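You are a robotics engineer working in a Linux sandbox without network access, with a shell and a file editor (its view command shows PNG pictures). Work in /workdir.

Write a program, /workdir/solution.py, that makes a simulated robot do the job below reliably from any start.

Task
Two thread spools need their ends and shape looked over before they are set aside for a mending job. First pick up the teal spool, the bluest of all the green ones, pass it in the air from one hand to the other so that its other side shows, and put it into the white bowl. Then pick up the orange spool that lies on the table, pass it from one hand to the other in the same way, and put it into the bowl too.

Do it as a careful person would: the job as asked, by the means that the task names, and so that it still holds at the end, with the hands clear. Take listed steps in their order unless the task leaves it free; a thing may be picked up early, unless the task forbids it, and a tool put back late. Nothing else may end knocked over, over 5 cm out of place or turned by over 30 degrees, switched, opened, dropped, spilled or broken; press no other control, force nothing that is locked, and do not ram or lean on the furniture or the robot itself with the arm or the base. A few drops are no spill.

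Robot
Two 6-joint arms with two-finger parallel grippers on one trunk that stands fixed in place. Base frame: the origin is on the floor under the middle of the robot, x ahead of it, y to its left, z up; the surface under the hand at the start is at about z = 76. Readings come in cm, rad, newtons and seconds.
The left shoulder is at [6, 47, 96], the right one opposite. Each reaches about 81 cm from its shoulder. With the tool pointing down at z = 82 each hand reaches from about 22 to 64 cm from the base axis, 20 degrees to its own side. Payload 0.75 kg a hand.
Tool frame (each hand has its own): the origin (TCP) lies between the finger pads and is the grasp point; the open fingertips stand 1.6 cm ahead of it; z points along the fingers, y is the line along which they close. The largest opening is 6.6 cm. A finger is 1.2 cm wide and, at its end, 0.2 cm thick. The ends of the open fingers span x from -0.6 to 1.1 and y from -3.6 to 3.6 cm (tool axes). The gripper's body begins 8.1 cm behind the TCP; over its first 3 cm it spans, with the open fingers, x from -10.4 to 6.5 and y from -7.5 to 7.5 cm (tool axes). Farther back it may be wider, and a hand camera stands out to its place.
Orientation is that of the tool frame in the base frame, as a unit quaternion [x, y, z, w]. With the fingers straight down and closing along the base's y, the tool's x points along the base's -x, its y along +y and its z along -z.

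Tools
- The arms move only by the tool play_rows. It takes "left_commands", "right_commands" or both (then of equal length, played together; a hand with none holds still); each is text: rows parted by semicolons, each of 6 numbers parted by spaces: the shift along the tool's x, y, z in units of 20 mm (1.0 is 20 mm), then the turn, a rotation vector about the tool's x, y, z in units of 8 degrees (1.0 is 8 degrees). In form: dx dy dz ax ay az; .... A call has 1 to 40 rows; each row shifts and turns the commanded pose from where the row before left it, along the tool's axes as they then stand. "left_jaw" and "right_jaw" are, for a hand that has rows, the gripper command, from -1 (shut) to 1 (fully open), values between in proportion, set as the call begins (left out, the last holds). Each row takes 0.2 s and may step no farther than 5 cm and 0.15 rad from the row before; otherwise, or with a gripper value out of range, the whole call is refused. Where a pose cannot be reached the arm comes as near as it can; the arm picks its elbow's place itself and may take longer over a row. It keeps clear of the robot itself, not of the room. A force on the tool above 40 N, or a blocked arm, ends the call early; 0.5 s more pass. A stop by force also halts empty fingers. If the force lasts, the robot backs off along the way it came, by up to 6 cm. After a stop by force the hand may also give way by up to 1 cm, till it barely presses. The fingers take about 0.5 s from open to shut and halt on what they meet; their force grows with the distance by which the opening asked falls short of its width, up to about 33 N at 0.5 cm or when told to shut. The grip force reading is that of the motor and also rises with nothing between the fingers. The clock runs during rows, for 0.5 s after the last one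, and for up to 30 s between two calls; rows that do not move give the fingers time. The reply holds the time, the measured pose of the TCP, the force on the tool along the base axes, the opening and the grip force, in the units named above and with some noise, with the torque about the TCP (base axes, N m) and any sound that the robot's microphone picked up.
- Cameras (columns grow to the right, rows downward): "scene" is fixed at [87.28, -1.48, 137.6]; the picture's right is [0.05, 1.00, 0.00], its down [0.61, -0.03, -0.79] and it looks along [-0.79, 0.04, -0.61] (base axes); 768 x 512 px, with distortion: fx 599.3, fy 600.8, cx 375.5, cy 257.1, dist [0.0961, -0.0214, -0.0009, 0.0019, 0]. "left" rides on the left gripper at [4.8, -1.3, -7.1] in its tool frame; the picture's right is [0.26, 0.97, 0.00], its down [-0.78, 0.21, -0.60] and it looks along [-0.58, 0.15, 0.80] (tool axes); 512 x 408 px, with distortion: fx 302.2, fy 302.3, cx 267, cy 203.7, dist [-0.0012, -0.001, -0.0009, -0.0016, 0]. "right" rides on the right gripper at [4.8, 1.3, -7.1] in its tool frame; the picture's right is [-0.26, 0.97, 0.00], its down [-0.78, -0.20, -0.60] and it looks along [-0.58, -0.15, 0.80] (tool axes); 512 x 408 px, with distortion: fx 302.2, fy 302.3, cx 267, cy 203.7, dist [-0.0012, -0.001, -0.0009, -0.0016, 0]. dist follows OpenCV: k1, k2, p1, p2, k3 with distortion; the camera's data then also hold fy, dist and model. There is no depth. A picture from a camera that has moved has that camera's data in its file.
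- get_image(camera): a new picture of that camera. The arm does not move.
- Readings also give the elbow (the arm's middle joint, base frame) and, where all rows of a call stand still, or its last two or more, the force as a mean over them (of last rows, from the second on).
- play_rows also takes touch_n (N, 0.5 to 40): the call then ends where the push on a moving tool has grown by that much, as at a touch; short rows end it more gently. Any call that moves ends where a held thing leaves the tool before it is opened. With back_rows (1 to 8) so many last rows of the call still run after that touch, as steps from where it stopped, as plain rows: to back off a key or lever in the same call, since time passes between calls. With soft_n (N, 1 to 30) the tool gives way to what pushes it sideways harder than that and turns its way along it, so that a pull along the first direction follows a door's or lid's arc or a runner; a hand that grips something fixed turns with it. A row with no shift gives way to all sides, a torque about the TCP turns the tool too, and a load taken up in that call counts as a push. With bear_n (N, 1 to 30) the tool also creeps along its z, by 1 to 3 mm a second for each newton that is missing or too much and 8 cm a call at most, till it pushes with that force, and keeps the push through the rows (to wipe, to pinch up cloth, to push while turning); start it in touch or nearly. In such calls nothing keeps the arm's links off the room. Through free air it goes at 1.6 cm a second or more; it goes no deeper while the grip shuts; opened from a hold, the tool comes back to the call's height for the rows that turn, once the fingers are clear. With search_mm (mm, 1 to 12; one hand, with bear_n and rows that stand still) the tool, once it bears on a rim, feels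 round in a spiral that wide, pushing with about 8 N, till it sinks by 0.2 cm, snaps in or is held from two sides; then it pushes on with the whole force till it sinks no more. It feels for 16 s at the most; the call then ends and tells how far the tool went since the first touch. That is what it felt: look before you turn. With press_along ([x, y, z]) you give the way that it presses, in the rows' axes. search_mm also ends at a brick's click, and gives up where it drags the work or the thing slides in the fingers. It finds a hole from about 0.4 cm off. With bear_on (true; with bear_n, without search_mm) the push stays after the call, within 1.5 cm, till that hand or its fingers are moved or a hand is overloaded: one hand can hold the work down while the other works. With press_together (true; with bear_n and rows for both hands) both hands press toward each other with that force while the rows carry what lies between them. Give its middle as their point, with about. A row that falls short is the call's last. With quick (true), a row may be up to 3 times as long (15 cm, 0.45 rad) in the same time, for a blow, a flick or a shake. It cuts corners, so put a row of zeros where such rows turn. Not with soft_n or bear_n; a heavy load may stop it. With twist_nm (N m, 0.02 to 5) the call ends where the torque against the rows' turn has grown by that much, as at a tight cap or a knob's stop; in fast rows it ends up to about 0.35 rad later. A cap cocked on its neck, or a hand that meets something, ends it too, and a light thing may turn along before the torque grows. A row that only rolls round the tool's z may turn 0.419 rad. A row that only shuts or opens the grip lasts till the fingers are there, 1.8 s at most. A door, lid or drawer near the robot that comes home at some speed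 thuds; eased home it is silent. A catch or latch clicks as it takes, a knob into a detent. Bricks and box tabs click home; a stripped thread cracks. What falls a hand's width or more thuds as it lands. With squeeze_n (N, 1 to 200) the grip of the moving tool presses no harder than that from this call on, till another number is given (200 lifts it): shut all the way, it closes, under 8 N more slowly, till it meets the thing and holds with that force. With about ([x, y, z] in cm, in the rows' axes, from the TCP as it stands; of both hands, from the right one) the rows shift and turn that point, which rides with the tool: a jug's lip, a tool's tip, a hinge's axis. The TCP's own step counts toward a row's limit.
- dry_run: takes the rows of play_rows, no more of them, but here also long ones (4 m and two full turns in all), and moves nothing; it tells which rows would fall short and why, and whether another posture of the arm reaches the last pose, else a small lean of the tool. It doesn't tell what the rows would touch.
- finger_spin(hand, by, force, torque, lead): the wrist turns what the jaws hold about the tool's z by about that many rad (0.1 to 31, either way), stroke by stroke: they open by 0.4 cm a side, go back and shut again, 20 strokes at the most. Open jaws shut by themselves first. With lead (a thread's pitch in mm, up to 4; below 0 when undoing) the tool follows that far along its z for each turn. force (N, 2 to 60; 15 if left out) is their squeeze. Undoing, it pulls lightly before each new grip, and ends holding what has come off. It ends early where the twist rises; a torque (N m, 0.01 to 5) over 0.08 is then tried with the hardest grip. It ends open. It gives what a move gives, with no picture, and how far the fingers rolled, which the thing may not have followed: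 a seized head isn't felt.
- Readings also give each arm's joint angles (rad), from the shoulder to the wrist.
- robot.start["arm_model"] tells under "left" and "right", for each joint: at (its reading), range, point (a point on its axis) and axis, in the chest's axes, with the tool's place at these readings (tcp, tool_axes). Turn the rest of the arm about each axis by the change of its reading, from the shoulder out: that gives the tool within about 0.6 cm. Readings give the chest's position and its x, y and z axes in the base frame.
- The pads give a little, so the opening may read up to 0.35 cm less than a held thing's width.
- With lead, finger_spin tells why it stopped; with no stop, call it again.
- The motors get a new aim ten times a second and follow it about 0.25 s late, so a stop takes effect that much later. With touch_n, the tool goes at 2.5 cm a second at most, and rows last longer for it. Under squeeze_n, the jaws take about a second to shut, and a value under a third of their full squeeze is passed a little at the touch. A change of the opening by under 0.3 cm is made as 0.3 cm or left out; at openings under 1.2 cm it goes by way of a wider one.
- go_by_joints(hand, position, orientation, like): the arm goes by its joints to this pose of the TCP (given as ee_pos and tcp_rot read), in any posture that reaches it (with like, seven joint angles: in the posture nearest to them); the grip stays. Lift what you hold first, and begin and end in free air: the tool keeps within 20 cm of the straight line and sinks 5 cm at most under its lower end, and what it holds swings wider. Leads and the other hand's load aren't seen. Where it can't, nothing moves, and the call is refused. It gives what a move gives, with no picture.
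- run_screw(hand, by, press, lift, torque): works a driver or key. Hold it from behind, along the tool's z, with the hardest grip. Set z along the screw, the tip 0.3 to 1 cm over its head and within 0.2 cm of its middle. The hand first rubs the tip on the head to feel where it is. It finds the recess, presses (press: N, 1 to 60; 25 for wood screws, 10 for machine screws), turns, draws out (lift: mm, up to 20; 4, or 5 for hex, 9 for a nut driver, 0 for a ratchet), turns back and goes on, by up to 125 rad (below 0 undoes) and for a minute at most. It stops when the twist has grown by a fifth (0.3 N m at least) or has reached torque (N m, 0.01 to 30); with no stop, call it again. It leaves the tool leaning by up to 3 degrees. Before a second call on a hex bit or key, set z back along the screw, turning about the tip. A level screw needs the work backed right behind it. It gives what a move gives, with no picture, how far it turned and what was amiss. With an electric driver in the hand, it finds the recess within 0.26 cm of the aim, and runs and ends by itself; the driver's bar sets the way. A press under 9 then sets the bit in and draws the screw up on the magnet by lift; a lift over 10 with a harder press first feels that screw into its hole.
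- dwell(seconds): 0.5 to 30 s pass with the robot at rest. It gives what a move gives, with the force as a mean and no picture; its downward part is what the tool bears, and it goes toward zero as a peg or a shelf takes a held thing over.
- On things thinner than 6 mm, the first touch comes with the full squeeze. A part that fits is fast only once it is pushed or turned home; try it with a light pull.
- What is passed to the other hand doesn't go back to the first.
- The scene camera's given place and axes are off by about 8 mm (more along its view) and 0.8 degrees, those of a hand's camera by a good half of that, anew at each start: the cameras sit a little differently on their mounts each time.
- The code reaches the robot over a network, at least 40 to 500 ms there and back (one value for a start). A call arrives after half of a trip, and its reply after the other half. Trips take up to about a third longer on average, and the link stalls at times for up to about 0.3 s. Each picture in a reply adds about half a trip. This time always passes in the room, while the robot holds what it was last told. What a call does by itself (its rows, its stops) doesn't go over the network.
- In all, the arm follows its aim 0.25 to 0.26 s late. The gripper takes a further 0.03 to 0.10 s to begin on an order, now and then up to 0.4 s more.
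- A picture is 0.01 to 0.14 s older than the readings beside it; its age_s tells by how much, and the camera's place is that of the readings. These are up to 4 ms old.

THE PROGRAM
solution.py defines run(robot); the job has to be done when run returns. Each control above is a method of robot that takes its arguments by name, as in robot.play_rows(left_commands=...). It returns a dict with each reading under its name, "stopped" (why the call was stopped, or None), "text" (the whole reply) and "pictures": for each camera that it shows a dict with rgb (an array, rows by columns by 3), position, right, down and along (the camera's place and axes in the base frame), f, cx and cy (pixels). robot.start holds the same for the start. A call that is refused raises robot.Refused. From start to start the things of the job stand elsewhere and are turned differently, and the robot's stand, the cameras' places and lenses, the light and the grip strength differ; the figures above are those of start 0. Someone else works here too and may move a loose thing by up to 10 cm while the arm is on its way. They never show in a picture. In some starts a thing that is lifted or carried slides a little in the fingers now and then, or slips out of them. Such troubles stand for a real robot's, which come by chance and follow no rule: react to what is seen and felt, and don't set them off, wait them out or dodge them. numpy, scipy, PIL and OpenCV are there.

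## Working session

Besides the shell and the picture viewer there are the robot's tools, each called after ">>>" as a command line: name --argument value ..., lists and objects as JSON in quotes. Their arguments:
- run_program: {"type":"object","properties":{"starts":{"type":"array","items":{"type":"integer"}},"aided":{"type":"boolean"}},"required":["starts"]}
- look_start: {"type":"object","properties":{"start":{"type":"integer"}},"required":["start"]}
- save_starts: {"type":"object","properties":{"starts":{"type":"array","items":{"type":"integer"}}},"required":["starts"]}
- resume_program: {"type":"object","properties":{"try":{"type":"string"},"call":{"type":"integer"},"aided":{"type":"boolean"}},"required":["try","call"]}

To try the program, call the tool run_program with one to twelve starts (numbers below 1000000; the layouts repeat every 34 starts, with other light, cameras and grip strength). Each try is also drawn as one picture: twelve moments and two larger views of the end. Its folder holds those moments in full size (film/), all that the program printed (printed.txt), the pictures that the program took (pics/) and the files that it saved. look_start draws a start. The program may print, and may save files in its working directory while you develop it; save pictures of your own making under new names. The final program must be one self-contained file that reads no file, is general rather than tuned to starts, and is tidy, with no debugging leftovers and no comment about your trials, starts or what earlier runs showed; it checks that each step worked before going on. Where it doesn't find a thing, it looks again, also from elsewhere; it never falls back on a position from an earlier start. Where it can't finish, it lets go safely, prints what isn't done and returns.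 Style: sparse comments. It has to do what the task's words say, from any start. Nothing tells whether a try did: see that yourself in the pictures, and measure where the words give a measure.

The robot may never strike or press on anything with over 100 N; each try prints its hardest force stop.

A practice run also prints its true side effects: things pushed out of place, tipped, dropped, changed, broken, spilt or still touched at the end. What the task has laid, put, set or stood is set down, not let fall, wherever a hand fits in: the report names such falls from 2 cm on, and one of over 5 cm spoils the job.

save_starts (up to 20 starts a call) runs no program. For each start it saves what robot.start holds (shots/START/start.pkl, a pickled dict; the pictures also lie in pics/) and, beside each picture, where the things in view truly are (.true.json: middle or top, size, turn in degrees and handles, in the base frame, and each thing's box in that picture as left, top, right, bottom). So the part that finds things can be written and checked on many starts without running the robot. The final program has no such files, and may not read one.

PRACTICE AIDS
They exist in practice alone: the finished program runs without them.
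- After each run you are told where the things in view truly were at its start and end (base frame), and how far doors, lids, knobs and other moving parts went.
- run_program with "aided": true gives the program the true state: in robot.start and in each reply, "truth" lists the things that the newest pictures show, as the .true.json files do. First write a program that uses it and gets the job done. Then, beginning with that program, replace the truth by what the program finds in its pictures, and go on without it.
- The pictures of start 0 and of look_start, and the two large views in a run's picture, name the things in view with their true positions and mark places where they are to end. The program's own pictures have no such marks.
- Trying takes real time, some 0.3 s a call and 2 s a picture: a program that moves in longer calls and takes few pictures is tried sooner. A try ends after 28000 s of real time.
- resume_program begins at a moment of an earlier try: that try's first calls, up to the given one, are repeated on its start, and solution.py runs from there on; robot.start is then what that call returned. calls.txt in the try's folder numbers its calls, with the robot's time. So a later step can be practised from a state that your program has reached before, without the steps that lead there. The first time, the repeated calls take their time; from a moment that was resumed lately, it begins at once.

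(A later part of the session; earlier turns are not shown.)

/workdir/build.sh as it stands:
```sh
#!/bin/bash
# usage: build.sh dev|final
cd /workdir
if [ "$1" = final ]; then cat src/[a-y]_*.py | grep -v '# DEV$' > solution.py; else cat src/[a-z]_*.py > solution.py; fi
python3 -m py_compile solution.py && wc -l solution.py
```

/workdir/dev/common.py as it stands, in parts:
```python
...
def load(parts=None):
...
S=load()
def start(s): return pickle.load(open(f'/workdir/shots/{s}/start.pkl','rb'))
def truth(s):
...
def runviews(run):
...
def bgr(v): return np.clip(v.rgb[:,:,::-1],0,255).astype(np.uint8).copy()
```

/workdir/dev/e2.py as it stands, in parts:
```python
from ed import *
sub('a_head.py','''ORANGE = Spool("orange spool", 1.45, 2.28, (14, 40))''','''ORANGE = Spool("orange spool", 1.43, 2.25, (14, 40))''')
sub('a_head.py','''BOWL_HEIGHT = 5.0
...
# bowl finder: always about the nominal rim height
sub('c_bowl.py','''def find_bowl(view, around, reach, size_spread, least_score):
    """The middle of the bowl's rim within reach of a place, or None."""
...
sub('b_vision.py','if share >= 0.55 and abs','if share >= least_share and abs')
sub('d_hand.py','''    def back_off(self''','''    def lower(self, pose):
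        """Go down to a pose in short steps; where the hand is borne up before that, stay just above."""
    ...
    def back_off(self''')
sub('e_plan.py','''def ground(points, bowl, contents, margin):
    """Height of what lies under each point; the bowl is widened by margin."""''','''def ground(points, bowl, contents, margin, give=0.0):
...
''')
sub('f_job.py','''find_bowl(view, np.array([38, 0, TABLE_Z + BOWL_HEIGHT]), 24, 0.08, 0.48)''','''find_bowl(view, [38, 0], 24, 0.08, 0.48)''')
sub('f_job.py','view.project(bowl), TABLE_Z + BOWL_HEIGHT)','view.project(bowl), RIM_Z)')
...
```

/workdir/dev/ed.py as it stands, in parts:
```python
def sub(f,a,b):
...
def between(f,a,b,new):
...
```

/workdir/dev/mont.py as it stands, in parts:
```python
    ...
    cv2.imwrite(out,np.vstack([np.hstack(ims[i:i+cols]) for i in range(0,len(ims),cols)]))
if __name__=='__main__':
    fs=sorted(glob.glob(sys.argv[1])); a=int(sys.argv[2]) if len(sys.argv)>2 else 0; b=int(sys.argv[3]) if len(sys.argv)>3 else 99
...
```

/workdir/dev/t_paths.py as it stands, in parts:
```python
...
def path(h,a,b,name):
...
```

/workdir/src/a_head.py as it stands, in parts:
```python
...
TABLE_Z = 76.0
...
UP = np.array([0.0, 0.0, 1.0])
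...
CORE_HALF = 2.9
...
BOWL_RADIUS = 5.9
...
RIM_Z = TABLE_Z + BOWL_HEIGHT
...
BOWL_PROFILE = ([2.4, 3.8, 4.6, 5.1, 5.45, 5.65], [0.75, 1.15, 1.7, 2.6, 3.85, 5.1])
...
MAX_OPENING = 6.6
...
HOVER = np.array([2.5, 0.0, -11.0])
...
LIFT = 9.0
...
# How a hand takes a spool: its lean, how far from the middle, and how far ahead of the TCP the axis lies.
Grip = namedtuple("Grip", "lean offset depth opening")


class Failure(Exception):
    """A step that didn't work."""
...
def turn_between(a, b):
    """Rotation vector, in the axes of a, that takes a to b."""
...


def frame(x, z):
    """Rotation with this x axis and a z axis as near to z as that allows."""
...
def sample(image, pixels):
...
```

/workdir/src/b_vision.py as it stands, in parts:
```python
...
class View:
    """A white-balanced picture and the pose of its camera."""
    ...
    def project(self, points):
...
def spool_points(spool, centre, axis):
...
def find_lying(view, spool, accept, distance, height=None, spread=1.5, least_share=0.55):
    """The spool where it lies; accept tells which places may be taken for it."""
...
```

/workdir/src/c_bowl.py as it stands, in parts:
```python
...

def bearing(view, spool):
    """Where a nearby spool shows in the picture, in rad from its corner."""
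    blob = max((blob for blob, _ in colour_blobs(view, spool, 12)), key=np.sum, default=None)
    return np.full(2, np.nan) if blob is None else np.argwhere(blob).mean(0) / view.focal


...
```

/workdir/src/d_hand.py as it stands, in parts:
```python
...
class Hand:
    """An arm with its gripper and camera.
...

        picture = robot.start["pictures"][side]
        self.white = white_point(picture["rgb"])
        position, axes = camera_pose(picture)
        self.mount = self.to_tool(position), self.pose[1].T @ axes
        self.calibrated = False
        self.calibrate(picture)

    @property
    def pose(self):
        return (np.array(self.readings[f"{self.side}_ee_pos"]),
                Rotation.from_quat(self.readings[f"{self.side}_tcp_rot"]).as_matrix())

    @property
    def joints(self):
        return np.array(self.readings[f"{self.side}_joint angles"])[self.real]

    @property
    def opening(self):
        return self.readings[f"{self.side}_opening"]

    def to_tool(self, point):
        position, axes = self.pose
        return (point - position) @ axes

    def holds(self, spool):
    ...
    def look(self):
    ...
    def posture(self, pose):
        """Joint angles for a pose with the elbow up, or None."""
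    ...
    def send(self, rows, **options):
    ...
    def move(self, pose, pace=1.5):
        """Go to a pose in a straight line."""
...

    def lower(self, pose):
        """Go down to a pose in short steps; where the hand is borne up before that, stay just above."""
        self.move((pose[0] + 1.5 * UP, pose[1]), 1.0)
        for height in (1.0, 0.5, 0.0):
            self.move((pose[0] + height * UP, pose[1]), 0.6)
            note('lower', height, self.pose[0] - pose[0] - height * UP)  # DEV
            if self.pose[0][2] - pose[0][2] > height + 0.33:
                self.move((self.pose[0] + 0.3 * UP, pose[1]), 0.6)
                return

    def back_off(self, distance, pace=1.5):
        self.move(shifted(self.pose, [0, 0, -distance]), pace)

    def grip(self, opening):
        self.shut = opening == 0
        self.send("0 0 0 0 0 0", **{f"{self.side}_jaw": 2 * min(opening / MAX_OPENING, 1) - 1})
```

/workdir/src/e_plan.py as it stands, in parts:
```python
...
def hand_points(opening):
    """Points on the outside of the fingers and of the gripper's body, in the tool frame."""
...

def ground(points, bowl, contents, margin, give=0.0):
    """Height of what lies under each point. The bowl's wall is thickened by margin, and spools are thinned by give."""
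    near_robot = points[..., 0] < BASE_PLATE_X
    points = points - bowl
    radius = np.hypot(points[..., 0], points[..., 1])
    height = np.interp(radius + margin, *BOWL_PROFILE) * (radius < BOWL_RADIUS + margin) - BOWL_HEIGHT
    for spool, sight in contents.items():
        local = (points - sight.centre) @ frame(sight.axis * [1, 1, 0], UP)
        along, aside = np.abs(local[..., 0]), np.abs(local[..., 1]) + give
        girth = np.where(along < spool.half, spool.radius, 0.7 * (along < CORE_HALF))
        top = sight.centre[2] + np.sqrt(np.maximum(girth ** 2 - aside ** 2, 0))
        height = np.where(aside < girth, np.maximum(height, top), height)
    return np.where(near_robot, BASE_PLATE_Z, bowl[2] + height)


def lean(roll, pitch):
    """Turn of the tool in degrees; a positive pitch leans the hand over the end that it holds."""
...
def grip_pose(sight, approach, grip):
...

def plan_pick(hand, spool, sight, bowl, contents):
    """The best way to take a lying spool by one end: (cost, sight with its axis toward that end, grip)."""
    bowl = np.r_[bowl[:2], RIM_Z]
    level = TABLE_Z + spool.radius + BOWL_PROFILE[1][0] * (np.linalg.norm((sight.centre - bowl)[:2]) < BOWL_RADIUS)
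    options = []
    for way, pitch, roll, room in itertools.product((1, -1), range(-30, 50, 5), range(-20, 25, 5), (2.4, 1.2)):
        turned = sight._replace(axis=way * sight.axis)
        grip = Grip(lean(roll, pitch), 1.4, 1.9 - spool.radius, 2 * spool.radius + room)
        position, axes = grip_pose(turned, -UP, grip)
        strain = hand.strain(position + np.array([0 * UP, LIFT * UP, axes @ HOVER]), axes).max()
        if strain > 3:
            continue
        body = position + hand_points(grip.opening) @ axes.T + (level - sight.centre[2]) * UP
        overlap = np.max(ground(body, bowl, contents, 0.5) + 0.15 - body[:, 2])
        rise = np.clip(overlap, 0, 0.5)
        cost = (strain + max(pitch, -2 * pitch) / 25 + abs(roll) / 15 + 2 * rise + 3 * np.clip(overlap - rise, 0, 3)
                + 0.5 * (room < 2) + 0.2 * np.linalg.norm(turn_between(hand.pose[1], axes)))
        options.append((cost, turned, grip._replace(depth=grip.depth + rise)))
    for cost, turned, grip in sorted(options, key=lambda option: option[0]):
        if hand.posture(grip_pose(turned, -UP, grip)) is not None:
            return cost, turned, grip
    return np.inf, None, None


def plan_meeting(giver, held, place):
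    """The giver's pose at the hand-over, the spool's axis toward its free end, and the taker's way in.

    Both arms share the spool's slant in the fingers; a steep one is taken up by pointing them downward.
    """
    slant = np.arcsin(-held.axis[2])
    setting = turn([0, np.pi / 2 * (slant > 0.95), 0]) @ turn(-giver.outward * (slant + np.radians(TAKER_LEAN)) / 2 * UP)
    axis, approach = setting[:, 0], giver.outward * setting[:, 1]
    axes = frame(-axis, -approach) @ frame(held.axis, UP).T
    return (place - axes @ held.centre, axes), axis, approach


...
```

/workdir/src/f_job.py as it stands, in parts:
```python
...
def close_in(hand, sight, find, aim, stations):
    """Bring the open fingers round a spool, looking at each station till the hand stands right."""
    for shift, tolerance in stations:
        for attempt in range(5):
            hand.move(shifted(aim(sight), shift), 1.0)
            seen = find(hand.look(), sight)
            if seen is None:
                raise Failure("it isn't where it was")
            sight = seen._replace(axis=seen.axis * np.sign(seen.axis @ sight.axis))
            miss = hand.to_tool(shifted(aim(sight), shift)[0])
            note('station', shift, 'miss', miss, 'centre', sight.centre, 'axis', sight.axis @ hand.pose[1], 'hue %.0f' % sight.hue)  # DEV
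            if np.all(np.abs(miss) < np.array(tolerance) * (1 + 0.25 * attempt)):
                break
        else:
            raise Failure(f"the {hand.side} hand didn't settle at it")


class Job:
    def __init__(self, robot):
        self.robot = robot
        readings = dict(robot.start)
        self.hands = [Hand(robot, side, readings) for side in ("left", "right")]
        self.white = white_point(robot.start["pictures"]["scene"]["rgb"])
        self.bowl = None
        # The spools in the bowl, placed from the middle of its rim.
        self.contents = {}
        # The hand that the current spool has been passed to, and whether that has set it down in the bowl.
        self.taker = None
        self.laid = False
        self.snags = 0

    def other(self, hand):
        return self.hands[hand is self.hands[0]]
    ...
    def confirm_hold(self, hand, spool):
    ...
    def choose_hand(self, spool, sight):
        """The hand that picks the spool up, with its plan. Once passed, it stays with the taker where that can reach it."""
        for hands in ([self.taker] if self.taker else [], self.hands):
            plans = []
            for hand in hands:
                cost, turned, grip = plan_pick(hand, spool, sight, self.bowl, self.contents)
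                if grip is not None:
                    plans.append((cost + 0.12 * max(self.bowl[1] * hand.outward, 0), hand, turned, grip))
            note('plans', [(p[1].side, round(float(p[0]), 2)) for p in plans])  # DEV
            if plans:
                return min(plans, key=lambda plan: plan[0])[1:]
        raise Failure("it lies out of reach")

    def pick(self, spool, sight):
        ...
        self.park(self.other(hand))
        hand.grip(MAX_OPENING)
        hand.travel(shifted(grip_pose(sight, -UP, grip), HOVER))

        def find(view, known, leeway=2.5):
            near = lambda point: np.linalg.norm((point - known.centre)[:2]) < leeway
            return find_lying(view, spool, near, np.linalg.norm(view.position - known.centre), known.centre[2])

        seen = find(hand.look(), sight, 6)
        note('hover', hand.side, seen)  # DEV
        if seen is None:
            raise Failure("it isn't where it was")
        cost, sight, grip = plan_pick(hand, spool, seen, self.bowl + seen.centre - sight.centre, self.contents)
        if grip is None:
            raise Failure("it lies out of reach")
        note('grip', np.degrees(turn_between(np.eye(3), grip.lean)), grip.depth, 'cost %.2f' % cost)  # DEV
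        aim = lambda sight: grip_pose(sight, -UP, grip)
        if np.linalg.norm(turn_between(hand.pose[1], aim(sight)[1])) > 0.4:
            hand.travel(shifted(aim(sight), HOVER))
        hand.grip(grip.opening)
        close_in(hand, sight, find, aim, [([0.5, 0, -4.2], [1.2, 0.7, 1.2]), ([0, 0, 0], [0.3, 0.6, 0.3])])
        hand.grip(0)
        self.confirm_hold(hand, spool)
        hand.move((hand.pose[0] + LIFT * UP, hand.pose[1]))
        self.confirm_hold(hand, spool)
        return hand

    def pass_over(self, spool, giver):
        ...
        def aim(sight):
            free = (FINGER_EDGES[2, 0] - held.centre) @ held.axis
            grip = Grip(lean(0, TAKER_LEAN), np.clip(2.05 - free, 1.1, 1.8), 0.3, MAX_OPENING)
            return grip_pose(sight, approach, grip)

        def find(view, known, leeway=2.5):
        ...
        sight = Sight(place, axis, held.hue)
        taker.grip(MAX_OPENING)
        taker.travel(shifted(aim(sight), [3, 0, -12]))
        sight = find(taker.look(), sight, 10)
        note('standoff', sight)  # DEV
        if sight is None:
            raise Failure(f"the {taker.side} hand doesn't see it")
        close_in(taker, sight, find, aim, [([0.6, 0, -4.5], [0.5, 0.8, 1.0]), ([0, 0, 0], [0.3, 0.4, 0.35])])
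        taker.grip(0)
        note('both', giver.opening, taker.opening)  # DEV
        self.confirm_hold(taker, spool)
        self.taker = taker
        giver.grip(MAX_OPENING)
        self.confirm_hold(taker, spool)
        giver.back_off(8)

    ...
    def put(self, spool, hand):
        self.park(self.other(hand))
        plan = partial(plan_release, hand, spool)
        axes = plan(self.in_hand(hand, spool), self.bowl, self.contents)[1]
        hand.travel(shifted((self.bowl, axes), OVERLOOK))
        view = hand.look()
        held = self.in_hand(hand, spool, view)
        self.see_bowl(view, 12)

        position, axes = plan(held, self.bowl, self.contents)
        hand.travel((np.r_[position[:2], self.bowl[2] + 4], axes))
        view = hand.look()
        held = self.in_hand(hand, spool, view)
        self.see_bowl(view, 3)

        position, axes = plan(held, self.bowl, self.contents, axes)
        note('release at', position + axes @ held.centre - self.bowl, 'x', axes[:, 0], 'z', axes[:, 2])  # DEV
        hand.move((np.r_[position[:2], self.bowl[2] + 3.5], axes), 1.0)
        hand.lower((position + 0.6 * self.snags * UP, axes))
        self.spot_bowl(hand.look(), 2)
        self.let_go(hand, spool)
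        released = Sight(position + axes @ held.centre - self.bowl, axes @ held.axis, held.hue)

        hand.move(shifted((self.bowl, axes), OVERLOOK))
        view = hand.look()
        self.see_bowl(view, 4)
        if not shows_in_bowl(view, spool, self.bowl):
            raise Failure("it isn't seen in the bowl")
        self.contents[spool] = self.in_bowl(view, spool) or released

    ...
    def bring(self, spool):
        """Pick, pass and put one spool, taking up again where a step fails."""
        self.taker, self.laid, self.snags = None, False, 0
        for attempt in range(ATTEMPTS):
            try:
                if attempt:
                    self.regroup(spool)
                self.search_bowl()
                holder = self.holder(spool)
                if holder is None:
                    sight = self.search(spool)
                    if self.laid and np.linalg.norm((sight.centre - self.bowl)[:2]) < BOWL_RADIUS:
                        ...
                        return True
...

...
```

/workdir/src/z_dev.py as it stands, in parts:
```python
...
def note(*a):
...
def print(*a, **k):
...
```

View /workdir/dev/m.png

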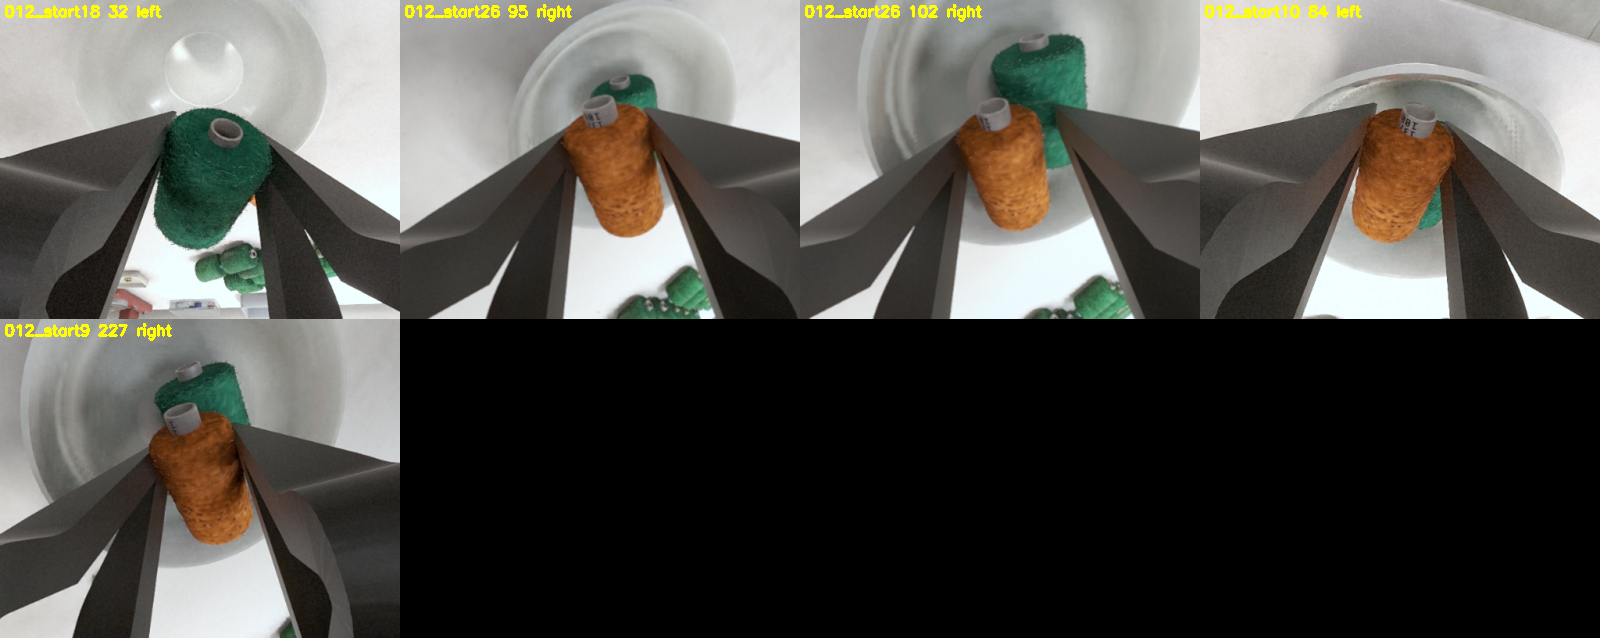

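```bash
cd /workdir/dev; cat > t_low.py <<'E'
from common import *
import re
for f in sorted(glob.glob('/workdir/runs/01[2-9]*/notes.txt')+glob.glob('/workdir/runs/0[2-9]*/notes.txt')):
    d=os.path.dirname(f)
    if not os.path.exists(d+'/log.pkl'): continue
    L=pickle.load(open(d+'/log.pkl','rb')); out=''
    for line in open(f):
        m=re.match(r'\[(\d+) t=\d+\] lower (\S+) \[(.*)\]',line)
        if m:
            i=int(m[1]); h='left' if 'left_commands' in L[i]['_args'] else 'right'
            if m[2]=='1.0': out+='\n%s %s F0 %5.1f'%(os.path.basename(d),h[0],L[i-1][h+'_wrist_force'][2])
            out+=' | %5.2f F %5.1f'%(float(m[3].split()[2]),L[i][h+'_wrist_force'][2])
    print(out,end='')
E
python3 t_low.py; echo; grep -h 'station \[0, 0, 0\]' ../runs/012_start{2,8,10,18,26}/notes.txt ../runs/008*/notes.txt | sed 's/.*miss \[\(.*\)\] centre \[\([^]]*\)\].*/\1 \2/' | awk '$6<85{print $1,$2,$3}' | tr '\n' ';'
```

```text
012_start10 l F0   5.7 | -0.01 F   3.4 |  0.08 F   3.3 |  0.17 F   4.0
012_start10 l F0   5.4 |  0.05 F   4.7 | -0.01 F   5.8 |  0.19 F   5.2
012_start18 l F0   5.0 |  0.44 F   4.0
012_start18 l F0   4.5 |  0.01 F   1.7 |  0.12 F   6.2 |  0.43 F   5.3
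012_start2 l F0   5.8 |  0.03 F   5.2 | -0.13 F   3.8 |  0.23 F   5.1
012_start2 l F0   5.1 | -0.04 F   5.1 |  0.15 F   6.1 |  0.32 F   7.2
012_start26 l F0   5.4 | -0.08 F   4.0 | -0.01 F   4.7 |  0.13 F   7.0
012_start26 r F0   5.7 |  0.51 F  11.4
012_start8 l F0   5.9 | -0.04 F   5.8 | -0.10 F   5.2 |  0.11 F   5.1
012_start8 l F0   5.8 |  0.03 F   5.8 | -0.09 F   6.7 | -0.05 F   4.6
012_start9 l F0   4.1 |  0.14 F   4.1 |  0.04 F   3.7 |  0.06 F   2.4
012_start9 r F0   5.3 |  0.19 F   2.9 |  0.65 F   9.0
0.1 0.46 0.1;0.28 0.16 0.19;0.01 0.06 0.1;0.25 -0.01 0.01;-0.25 -0.24 0.02;0.01 -0.07 0.05;0.13 -0.19 -0.03;0.37 -0.28 0.1;0.27 -0.24 0.05;-0.43 -0.11 -0.01;-0.24 -0.06 -0.01;-0.05 -0.32 -0.08;0.02 0.29 -0.08;-0.11 0.08 -0.05;0.59 0.04 0.09;-0.14 0.02 -0.07;0.19 0.16 0.01;-0.07 0.42 0.09;0.41 0.3 0.3;0.31 0.08 0.29;0.1 -0. -0.04;-0.4 0.06 0.19;-0.08 0.21 0.17;0.11 -0.06 0.07;-0. 0.11 0.09;-0.18 0.06 0.03;0.22 0.08 0.13;
```

```bash
cd /workdir/dev; cat > t_free.py <<'E'
from common import *
import re
def clutter(view):
    return (view.saturation>0.22)|(view.value<0.4*np.percentile(view.value,80))
ims=[]
cache='cache/hover.pkl'
if os.path.exists(cache) and len(sys.argv)<2: H=pickle.load(open(cache,'rb'))
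else:
    H=[]
    for f in sorted(glob.glob('/workdir/runs/008*/notes.txt')+glob.glob('/workdir/runs/01[2-9]*/notes.txt')):
        run=os.path.basename(os.path.dirname(f))
        idx=[int(m[1]) for m in map(lambda l:re.match(r'\[(\d+) t=\d+\] hover',l),open(f)) if m]
        if run=='012_start9': idx=[6,22,121,174]
        for i,c,v,tp,last,r in runviews(run):
            if i in idx: H.append((run,i,c,v.rgb,v.position,v.axes,v.matrix,v.dist,tp))
    pickle.dump(H,open(cache,'wb'))
def mk(h):
    run,i,c,rgb,p,A,M,D,tp=h
    return S.View(dict(rgb=rgb,f=M[0,0],fy=M[1,1],cx=M[0,2],cy=M[1,2],dist=D),np.ones(3),(p,A))
if __name__=='__main__':
  for h in H:
    v=mk(h); im=bgr(v); m=clutter(v); im[m]=(0.5*im[m]+[120,0,120]).clip(0,255)
    im=cv2.resize(im,(256,204),interpolation=cv2.INTER_AREA); cv2.putText(im,f'{h[0]} {h[1]}',(4,14),0,0.45,(0,0,255),1); ims.append(im)
  while len(ims)%7: ims.append(ims[0]*0)
  cv2.imwrite('m.png',np.vstack([np.hstack(ims[i:i+7]) for i in range(0,len(ims),7)]))
E
python3 t_free.py new
```

```text
(no output)
```

View /workdir/dev/m.png

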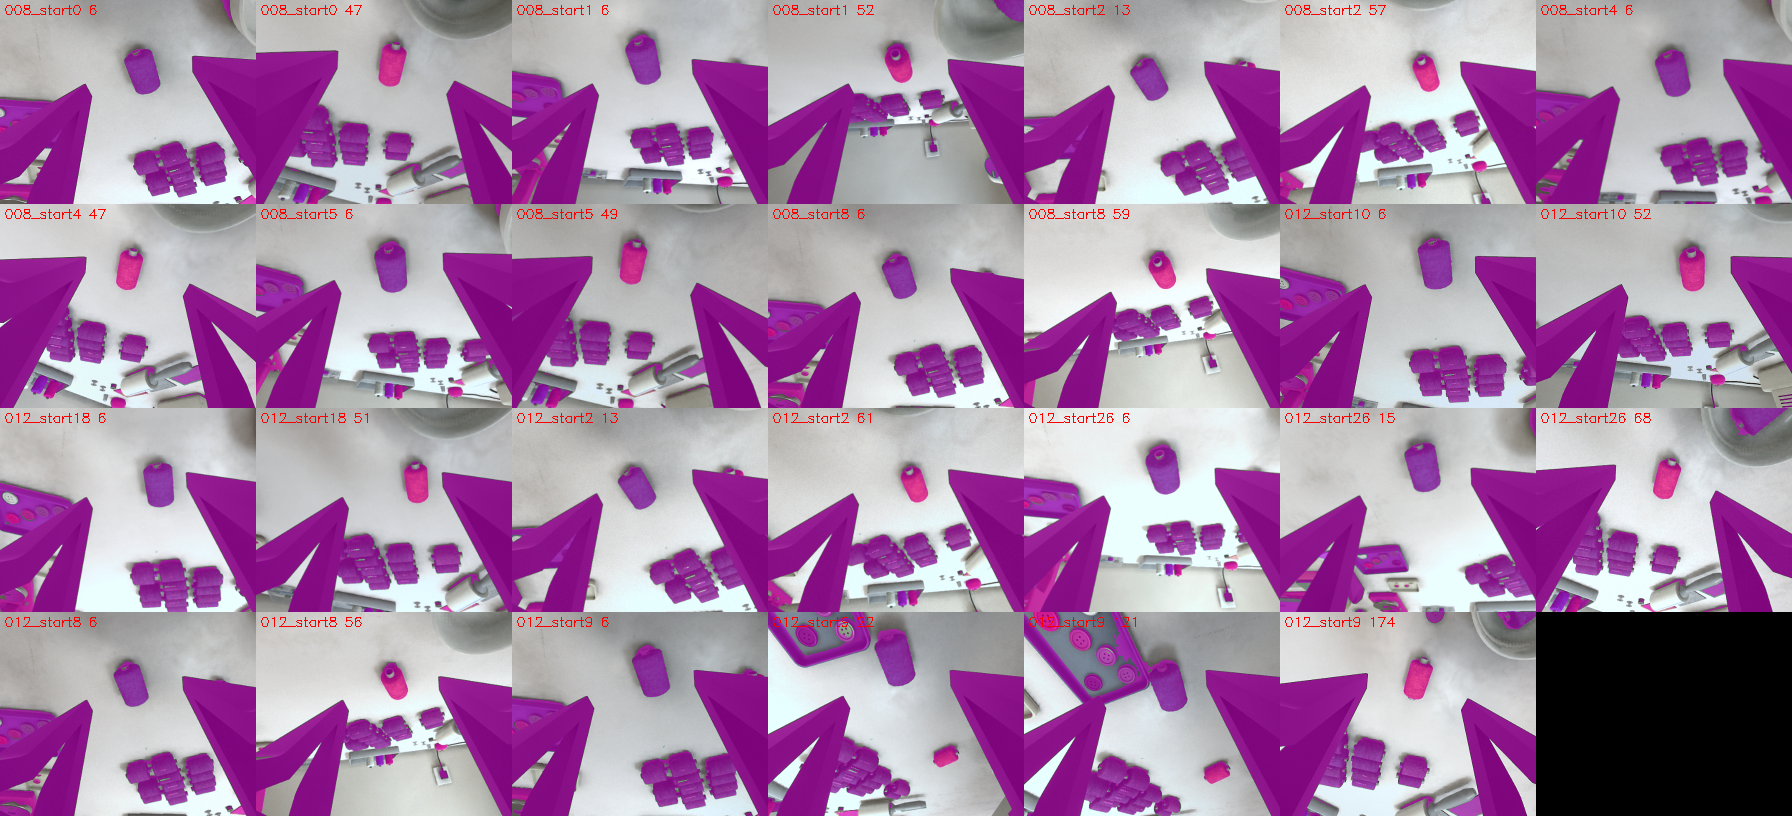

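```bash
cd /workdir/dev; cat ed.py; cp -r ../src ../src_bak2; cat > e3.py <<'E'
from ed import *
sub('a_head.py','''Grip = namedtuple("Grip", "lean offset depth opening")
''','''Grip = namedtuple("Grip", "lean offset depth opening")
''')
sub('c_bowl.py','''def bearing(view, spool):''','''def clutter_around(view, spool, sight):
    """A function that tells which share of some points shows against neither the bare table nor the spool."""
    taken = (view.saturation > 0.18) | (view.value < 0.4 * np.percentile(view.value, 80))
    padded = spool._replace(radius=spool.radius + 0.35, half=CORE_HALF + 0.2)
    outline = cv2.convexHull(view.project(spool_points(padded, sight.centre, sight.axis)).astype(np.int32))
    taken = cv2.fillConvexPoly(taken.astype(np.float32), outline, 0)
    return lambda points: np.nan_to_num(sample(taken, view.project(points))).mean()


def bearing(view, spool):''')

between('d_hand.py','    def lower(self, pose):','    def back_off(','''    def lower(self, pose):
        """Go down to a pose in short steps; where the hand is borne up before that, stay just above."""
        self.move((pose[0] + 1.5 * UP, pose[1]), 1.0)
        friction = self.push
        for height in (1.0, 0.5, 0.0):
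            self.move((pose[0] + height * UP, pose[1]), 0.6)
            note('lower', height, self.pose[0] - pose[0] - height * UP)  # DEV
            if self.pose[0][2] - pose[0][2] - height > (0.33 if self.push > friction + 2.5 else 0.7):
                self.move((self.pose[0] + 0.3 * UP, pose[1]), 0.6)
                return

''')
sub('d_hand.py','''    def to_tool(self, point):''','''    @property
    def push(self):
        return self.readings[f"{self.side}_wrist_force"][2]

    def to_tool(self, point):''')
sub('d_hand.py','''        self.send("0 0 0 0 0 0", **{f"{self.side}_jaw": 2 * min(opening / MAX_OPENING, 1) - 1})
''','''        self.send("0 0 0 0 0 0", **{f"{self.side}_jaw": 2 * min(opening / MAX_OPENING, 1) - 1})

    def take(self, spool):
        """Shut the fingers, and open them again unless they have the spool and nothing else."""
        before = self.opening
        self.grip(0)
        if not self.holds(spool) or self.opening > 2 * spool.radius + 0.1:
            width = self.opening
            self.grip(before)
            raise Failure(f"the {self.side} fingers closed to {width:.1f} cm, which isn't its width")
''')

sub('e_plan.py','''def ground(''','''def swept_points(spool, opening):
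    """Points in the space that the fingertips pass through beside the spool, in the tool frame."""
    return np.array([(x, side * y, 1.6 - back) for back in (0.3, 1.0, 1.7) for side in (-1, 1)
                     for x in (-0.7, -0.2, 0.3, 0.8, 1.3)
                     for y in np.linspace(spool.radius + 0.3, opening / 2 + 0.6 + 0.2 * back, 5)])


def ground(''')
between('e_plan.py','def plan_pick(','def plan_meeting(','''def plan_pick(hand, spool, sight, bowl, contents, tried, clutter=None):
    """The best way to take a lying spool by one end: (cost, sight with its axis toward that end, grip)."""
    bowl = np.r_[bowl[:2], RIM_Z]
    level = TABLE_Z + spool.radius + BOWL_PROFILE[1][0] * (np.linalg.norm((sight.centre - bowl)[:2]) < BOWL_RADIUS)
    tried = [(old, grip) for old, grip in tried if np.linalg.norm((old.centre - sight.centre)[:2]) < 3]
    options = []
    for way, room in itertools.product((1, -1), (2.4, 1.3, 0.8)):
        turned, opening = sight._replace(axis=way * sight.axis), 2 * spool.radius + room
        outside, swept = hand_points(opening), swept_points(spool, opening)
        doubt = 2 / room + sum(0.7 + 1.5 * (old.axis @ turned.axis > 0) + (grip.opening == opening) for old, grip in tried)
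        for pitch, roll in itertools.product(range(-30, 50, 5), range(-20, 25, 5)):
            grip = Grip(lean(roll, pitch), 1.4, 1.9 - spool.radius, opening)
            position, axes = grip_pose(turned, -UP, grip)
            strain = hand.strain(position + np.array([0 * UP, LIFT * UP, axes @ HOVER]), axes).max()
            if strain > 3:
                continue
            body = position + outside @ axes.T + (level - sight.centre[2]) * UP
            overlap = np.max(ground(body, bowl, contents, 0.5) + 0.15 - body[:, 2])
            rise = np.clip(overlap, 0, 0.5)
            cost = (doubt + strain + max(pitch, -2 * pitch) / 25 + abs(roll) / 15 + 2 * rise
                    + 3 * np.clip(overlap - rise, 0, 3) + 0.2 * np.linalg.norm(turn_between(hand.pose[1], axes)))
            if clutter:
                cost += 30 * clutter(position + swept @ axes.T)
            options.append((cost, turned, grip._replace(depth=grip.depth + rise)))
    for cost, turned, grip in sorted(options, key=lambda option: option[0]):
        if hand.posture(grip_pose(turned, -UP, grip)) is not None:
            return cost, turned, grip
    return np.inf, None, None


''')

sub('f_job.py','''            if np.all(np.abs(miss) < np.array(tolerance) * (1 + 0.25 * attempt)):
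                break
''','''            if np.all(np.abs(miss) < np.array(tolerance) * (1 + 0.25 * attempt)):
                break
            if not np.any(shift) and miss[2] > 0.7:
                raise Failure(f"something is in the way of the {hand.side} fingers")
''')
sub('f_job.py','''        self.snags = 0

''','''        # What has been tried with it, so that a failure isn't repeated.
        self.picks = {}
        self.meetings = self.snags = 0

''')
sub('f_job.py','''plan_pick(hand, spool, sight, self.bowl, self.contents)
''','''plan_pick(hand, spool, sight, self.bowl, self.contents, self.picks[hand])
''')
sub('f_job.py','''        seen = find(hand.look(), sight, 6)
''','''        view = hand.look()
        seen = find(view, sight, 6)
''')
sub('f_job.py','''        cost, sight, grip = plan_pick(hand, spool, seen, self.bowl + seen.centre - sight.centre, self.contents)
        if grip is None:
            raise Failure("it lies out of reach")
''','''        cost, sight, grip = plan_pick(hand, spool, seen, self.bowl + seen.centre - sight.centre, self.contents,
                                      self.picks[hand], clutter_around(view, spool, seen))
        if grip is None:
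            raise Failure("it lies out of reach")
        self.picks[hand].append((sight, grip))
''')
sub('f_job.py',"grip.depth, 'cost %.2f' % cost)","grip.depth, grip.opening, sight.axis, 'cost %.2f' % cost)")
sub('f_job.py','''        hand.grip(0)
        self.confirm_hold(hand, spool)
        hand.move((hand.pose[0] + LIFT''','''        hand.take(spool)
        self.picks[hand].pop()
        hand.move((hand.pose[0] + LIFT''')
sub('f_job.py','''np.clip(2.05 - free, 1.1, 1.8), 0.3''','''np.clip(2.4 + 0.2 * self.meetings - free, 1.2, 1.8), 0.3''')
sub('f_job.py','''        taker.grip(0)
        note('both', giver.opening, taker.opening)  # DEV
        self.confirm_hold(taker, spool)
''','''        self.meetings += 1
        taker.take(spool)
        note('both', giver.opening, taker.opening)  # DEV
''')
sub('f_job.py','''        self.taker, self.laid, self.snags = None, False, 0
''','''        self.taker, self.laid, self.meetings, self.snags = None, False, 0, 0
        self.picks = {hand: [] for hand in self.hands}
''')
E
python3 e3.py; cat > t_free2.py <<'E'
from t_free import *
class R:
    def __init__(s,d): s.start=d
for h in H:
    run,i,c=h[:3]; v=mk(h)
    d=start(0); hand=S.Hand(R(d),c,dict(d)); p,A=h[-1]
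    hand.readings[c+'_ee_pos']=p; hand.readings[c+'_tcp_rot']=S.Rotation.from_matrix(A).as_quat()
    sp=S.TEAL if i<40 or (run,i)==('012_start9',121) else S.ORANGE
    guess=p+A@np.array([-2.5-1,0,11])
    s=S.find_lying(v,sp,lambda q:np.linalg.norm((q-guess)[:2])<6,15,guess[2])
    cl=S.clutter_around(v,sp,s); t=time.time()
    bowl=truth(int(run.split('start')[1]))[2]
    cost,tu,g=S.plan_pick(hand,sp,s,bowl,{},[],cl); t=time.time()-t
    c0,tu0,g0=S.plan_pick(hand,sp,s,bowl,{},[])
    ends=[]
    for way in (1,-1):
      for room in (2.4,1.3,.8):
        gg=g0._replace(opening=2*sp.radius+room); P,X=S.grip_pose(tu0._replace(axis=way*tu0.axis),-S.UP,gg); ends.append(cl(P+S.swept_points(sp,gg.opening)@X.T))
    print(run,i,c,'%.2f %.2f'%(cost,c0),'same' if tu.axis@tu0.axis>0 else 'OTHER',round(g.opening,2),np.degrees(S.turn_between(np.eye(3),g.lean)).round(),np.array(ends),'%.1fs'%t)
E
python3 t_free2.py
```

```text
def sub(f,a,b):
    f='/workdir/src/'+f; s=open(f).read(); assert s.count(a)==1,(f,s.count(a),a); open(f,'w').write(s.replace(a,b))
def between(f,a,b,new):
    f='/workdir/src/'+f; s=open(f).read(); i=s.index(a); j=s.index(b,i) if b else len(s); open(f,'w').write(s[:i]+new+s[j:])
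008_start0 6 right 0.90 0.90 same 5.9 [0. 0. 0.] [0. 0. 0. 0. 0. 0.] 0.1s
008_start0 47 left 1.22 1.22 same 5.26 [0. 0. 0.] [0. 0. 0. 0. 0. 0.] 0.1s
008_start1 6 right 1.31 1.31 same 5.9 [  0. -10.   0.] [0. 0. 0. 0. 0. 0.] 0.1s
008_start1 52 right 3.41 3.41 same 5.26 [ -5. -30.  -1.] [0. 0. 0. 0. 0. 0.] 0.1s
008_start2 13 right 0.87 0.87 same 5.9 [0. 0. 0.] [0. 0. 0. 0. 0. 0.] 0.1s
008_start2 57 right 1.77 1.77 same 5.26 [  0. -20.   0.] [0. 0. 0. 0. 0. 0.] 0.1s
008_start4 6 right 1.32 1.32 same 5.9 [  0. -10.   0.] [0. 0. 0. 0. 0. 0.] 0.1s
008_start4 47 left 2.17 2.17 same 5.26 [ 5. -5.  0.] [0. 0. 0. 0. 0. 0.] 0.1s
008_start5 6 right 1.40 1.40 same 5.9 [  0. -10.   0.] [0. 0. 0. 0. 0. 0.] 0.1s
008_start5 49 left 0.87 0.87 same 5.26 [0. 0. 0.] [0. 0. 0. 0. 0. 0.] 0.1s
008_start8 6 right 0.88 0.88 same 5.9 [0. 0. 0.] [0. 0. 0. 0. 0. 0.] 0.1s
008_start8 59 right 2.24 2.24 same 5.26 [  0. -30.   0.] [0. 0. 0. 0. 0. 0.] 0.1s
012_start10 6 right 0.84 0.84 same 5.9 [0. 0. 0.] [0. 0. 0. 0. 0. 0.] 0.1s
012_start10 52 right 1.77 1.77 same 5.26 [  0. -20.   0.] [0. 0. 0. 0. 0. 0.] 0.1s
012_start18 6 right 1.47 0.85 same 5.9 [0. 0. 0.] [0.02 0.   0.   0.03 0.   0.  ] 0.2s
012_start18 51 right 2.11 1.40 same 4.16 [  0. -10.   0.] [0.03 0.   0.   0.01 0.   0.  ] 0.1s
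012_start2 13 right 0.88 0.88 same 5.9 [0. 0. 0.] [0. 0. 0. 0. 0. 0.] 0.1s
012_start2 61 right 1.81 1.81 same 5.26 [  0. -20.   0.] [0. 0. 0. 0. 0. 0.] 0.1s
012_start26 6 right 1.73 1.73 same 5.9 [  0. -20.   0.] [0. 0. 0. 0. 0. 0.] 0.1s
012_start26 15 right 0.85 0.85 same 5.9 [0. 0. 0.] [0. 0. 0. 0. 0. 0.] 0.1s
012_start26 68 left 1.28 1.28 same 5.26 [0. 0. 0.] [0. 0. 0. 0. 0. 0.] 0.1s
012_start8 6 right 0.88 0.88 same 5.9 [0. 0. 0.] [0. 0. 0. 0. 0. 0.] 0.1s
012_start8 56 right 2.23 2.23 same 5.26 [  0. -30.   0.] [0. 0. 0. 0. 0. 0.] 0.1s
012_start9 6 right 0.89 0.89 same 5.9 [0. 0. 0.] [0. 0. 0. 0. 0. 0.] 0.1s
012_start9 22 right 1.80 0.86 OTHER 5.9 [0. 0. 0.] [0.08 0.06 0.05 0.   0.   0.  ] 0.1s
012_start9 121 right 1.71 0.85 OTHER 5.9 [0. 0. 0.] [0.3  0.26 0.24 0.   0.   0.  ] 0.1s
012_start9 174 left 1.27 1.27 same 5.26 [0. 0. 0.] [0. 0. 0. 0. 0. 0.] 0.1s
```

```bash
cd /workdir; ./build.sh dev; cat > dev/summ.sh <<'E'
#!/bin/bash
# summ.sh RUNPREFIX
for d in /workdir/runs/$1_start*; do echo "== $(basename $d) $(tail -1 $d/notes.txt)"; grep -v truth $d/notes.txt | grep -E "${2:-PRINT|SOUND|STOP}" | cut -c1-${3:-140}; done
E
chmod +x dev/summ.sh
```

```text
1157 solution.py
```

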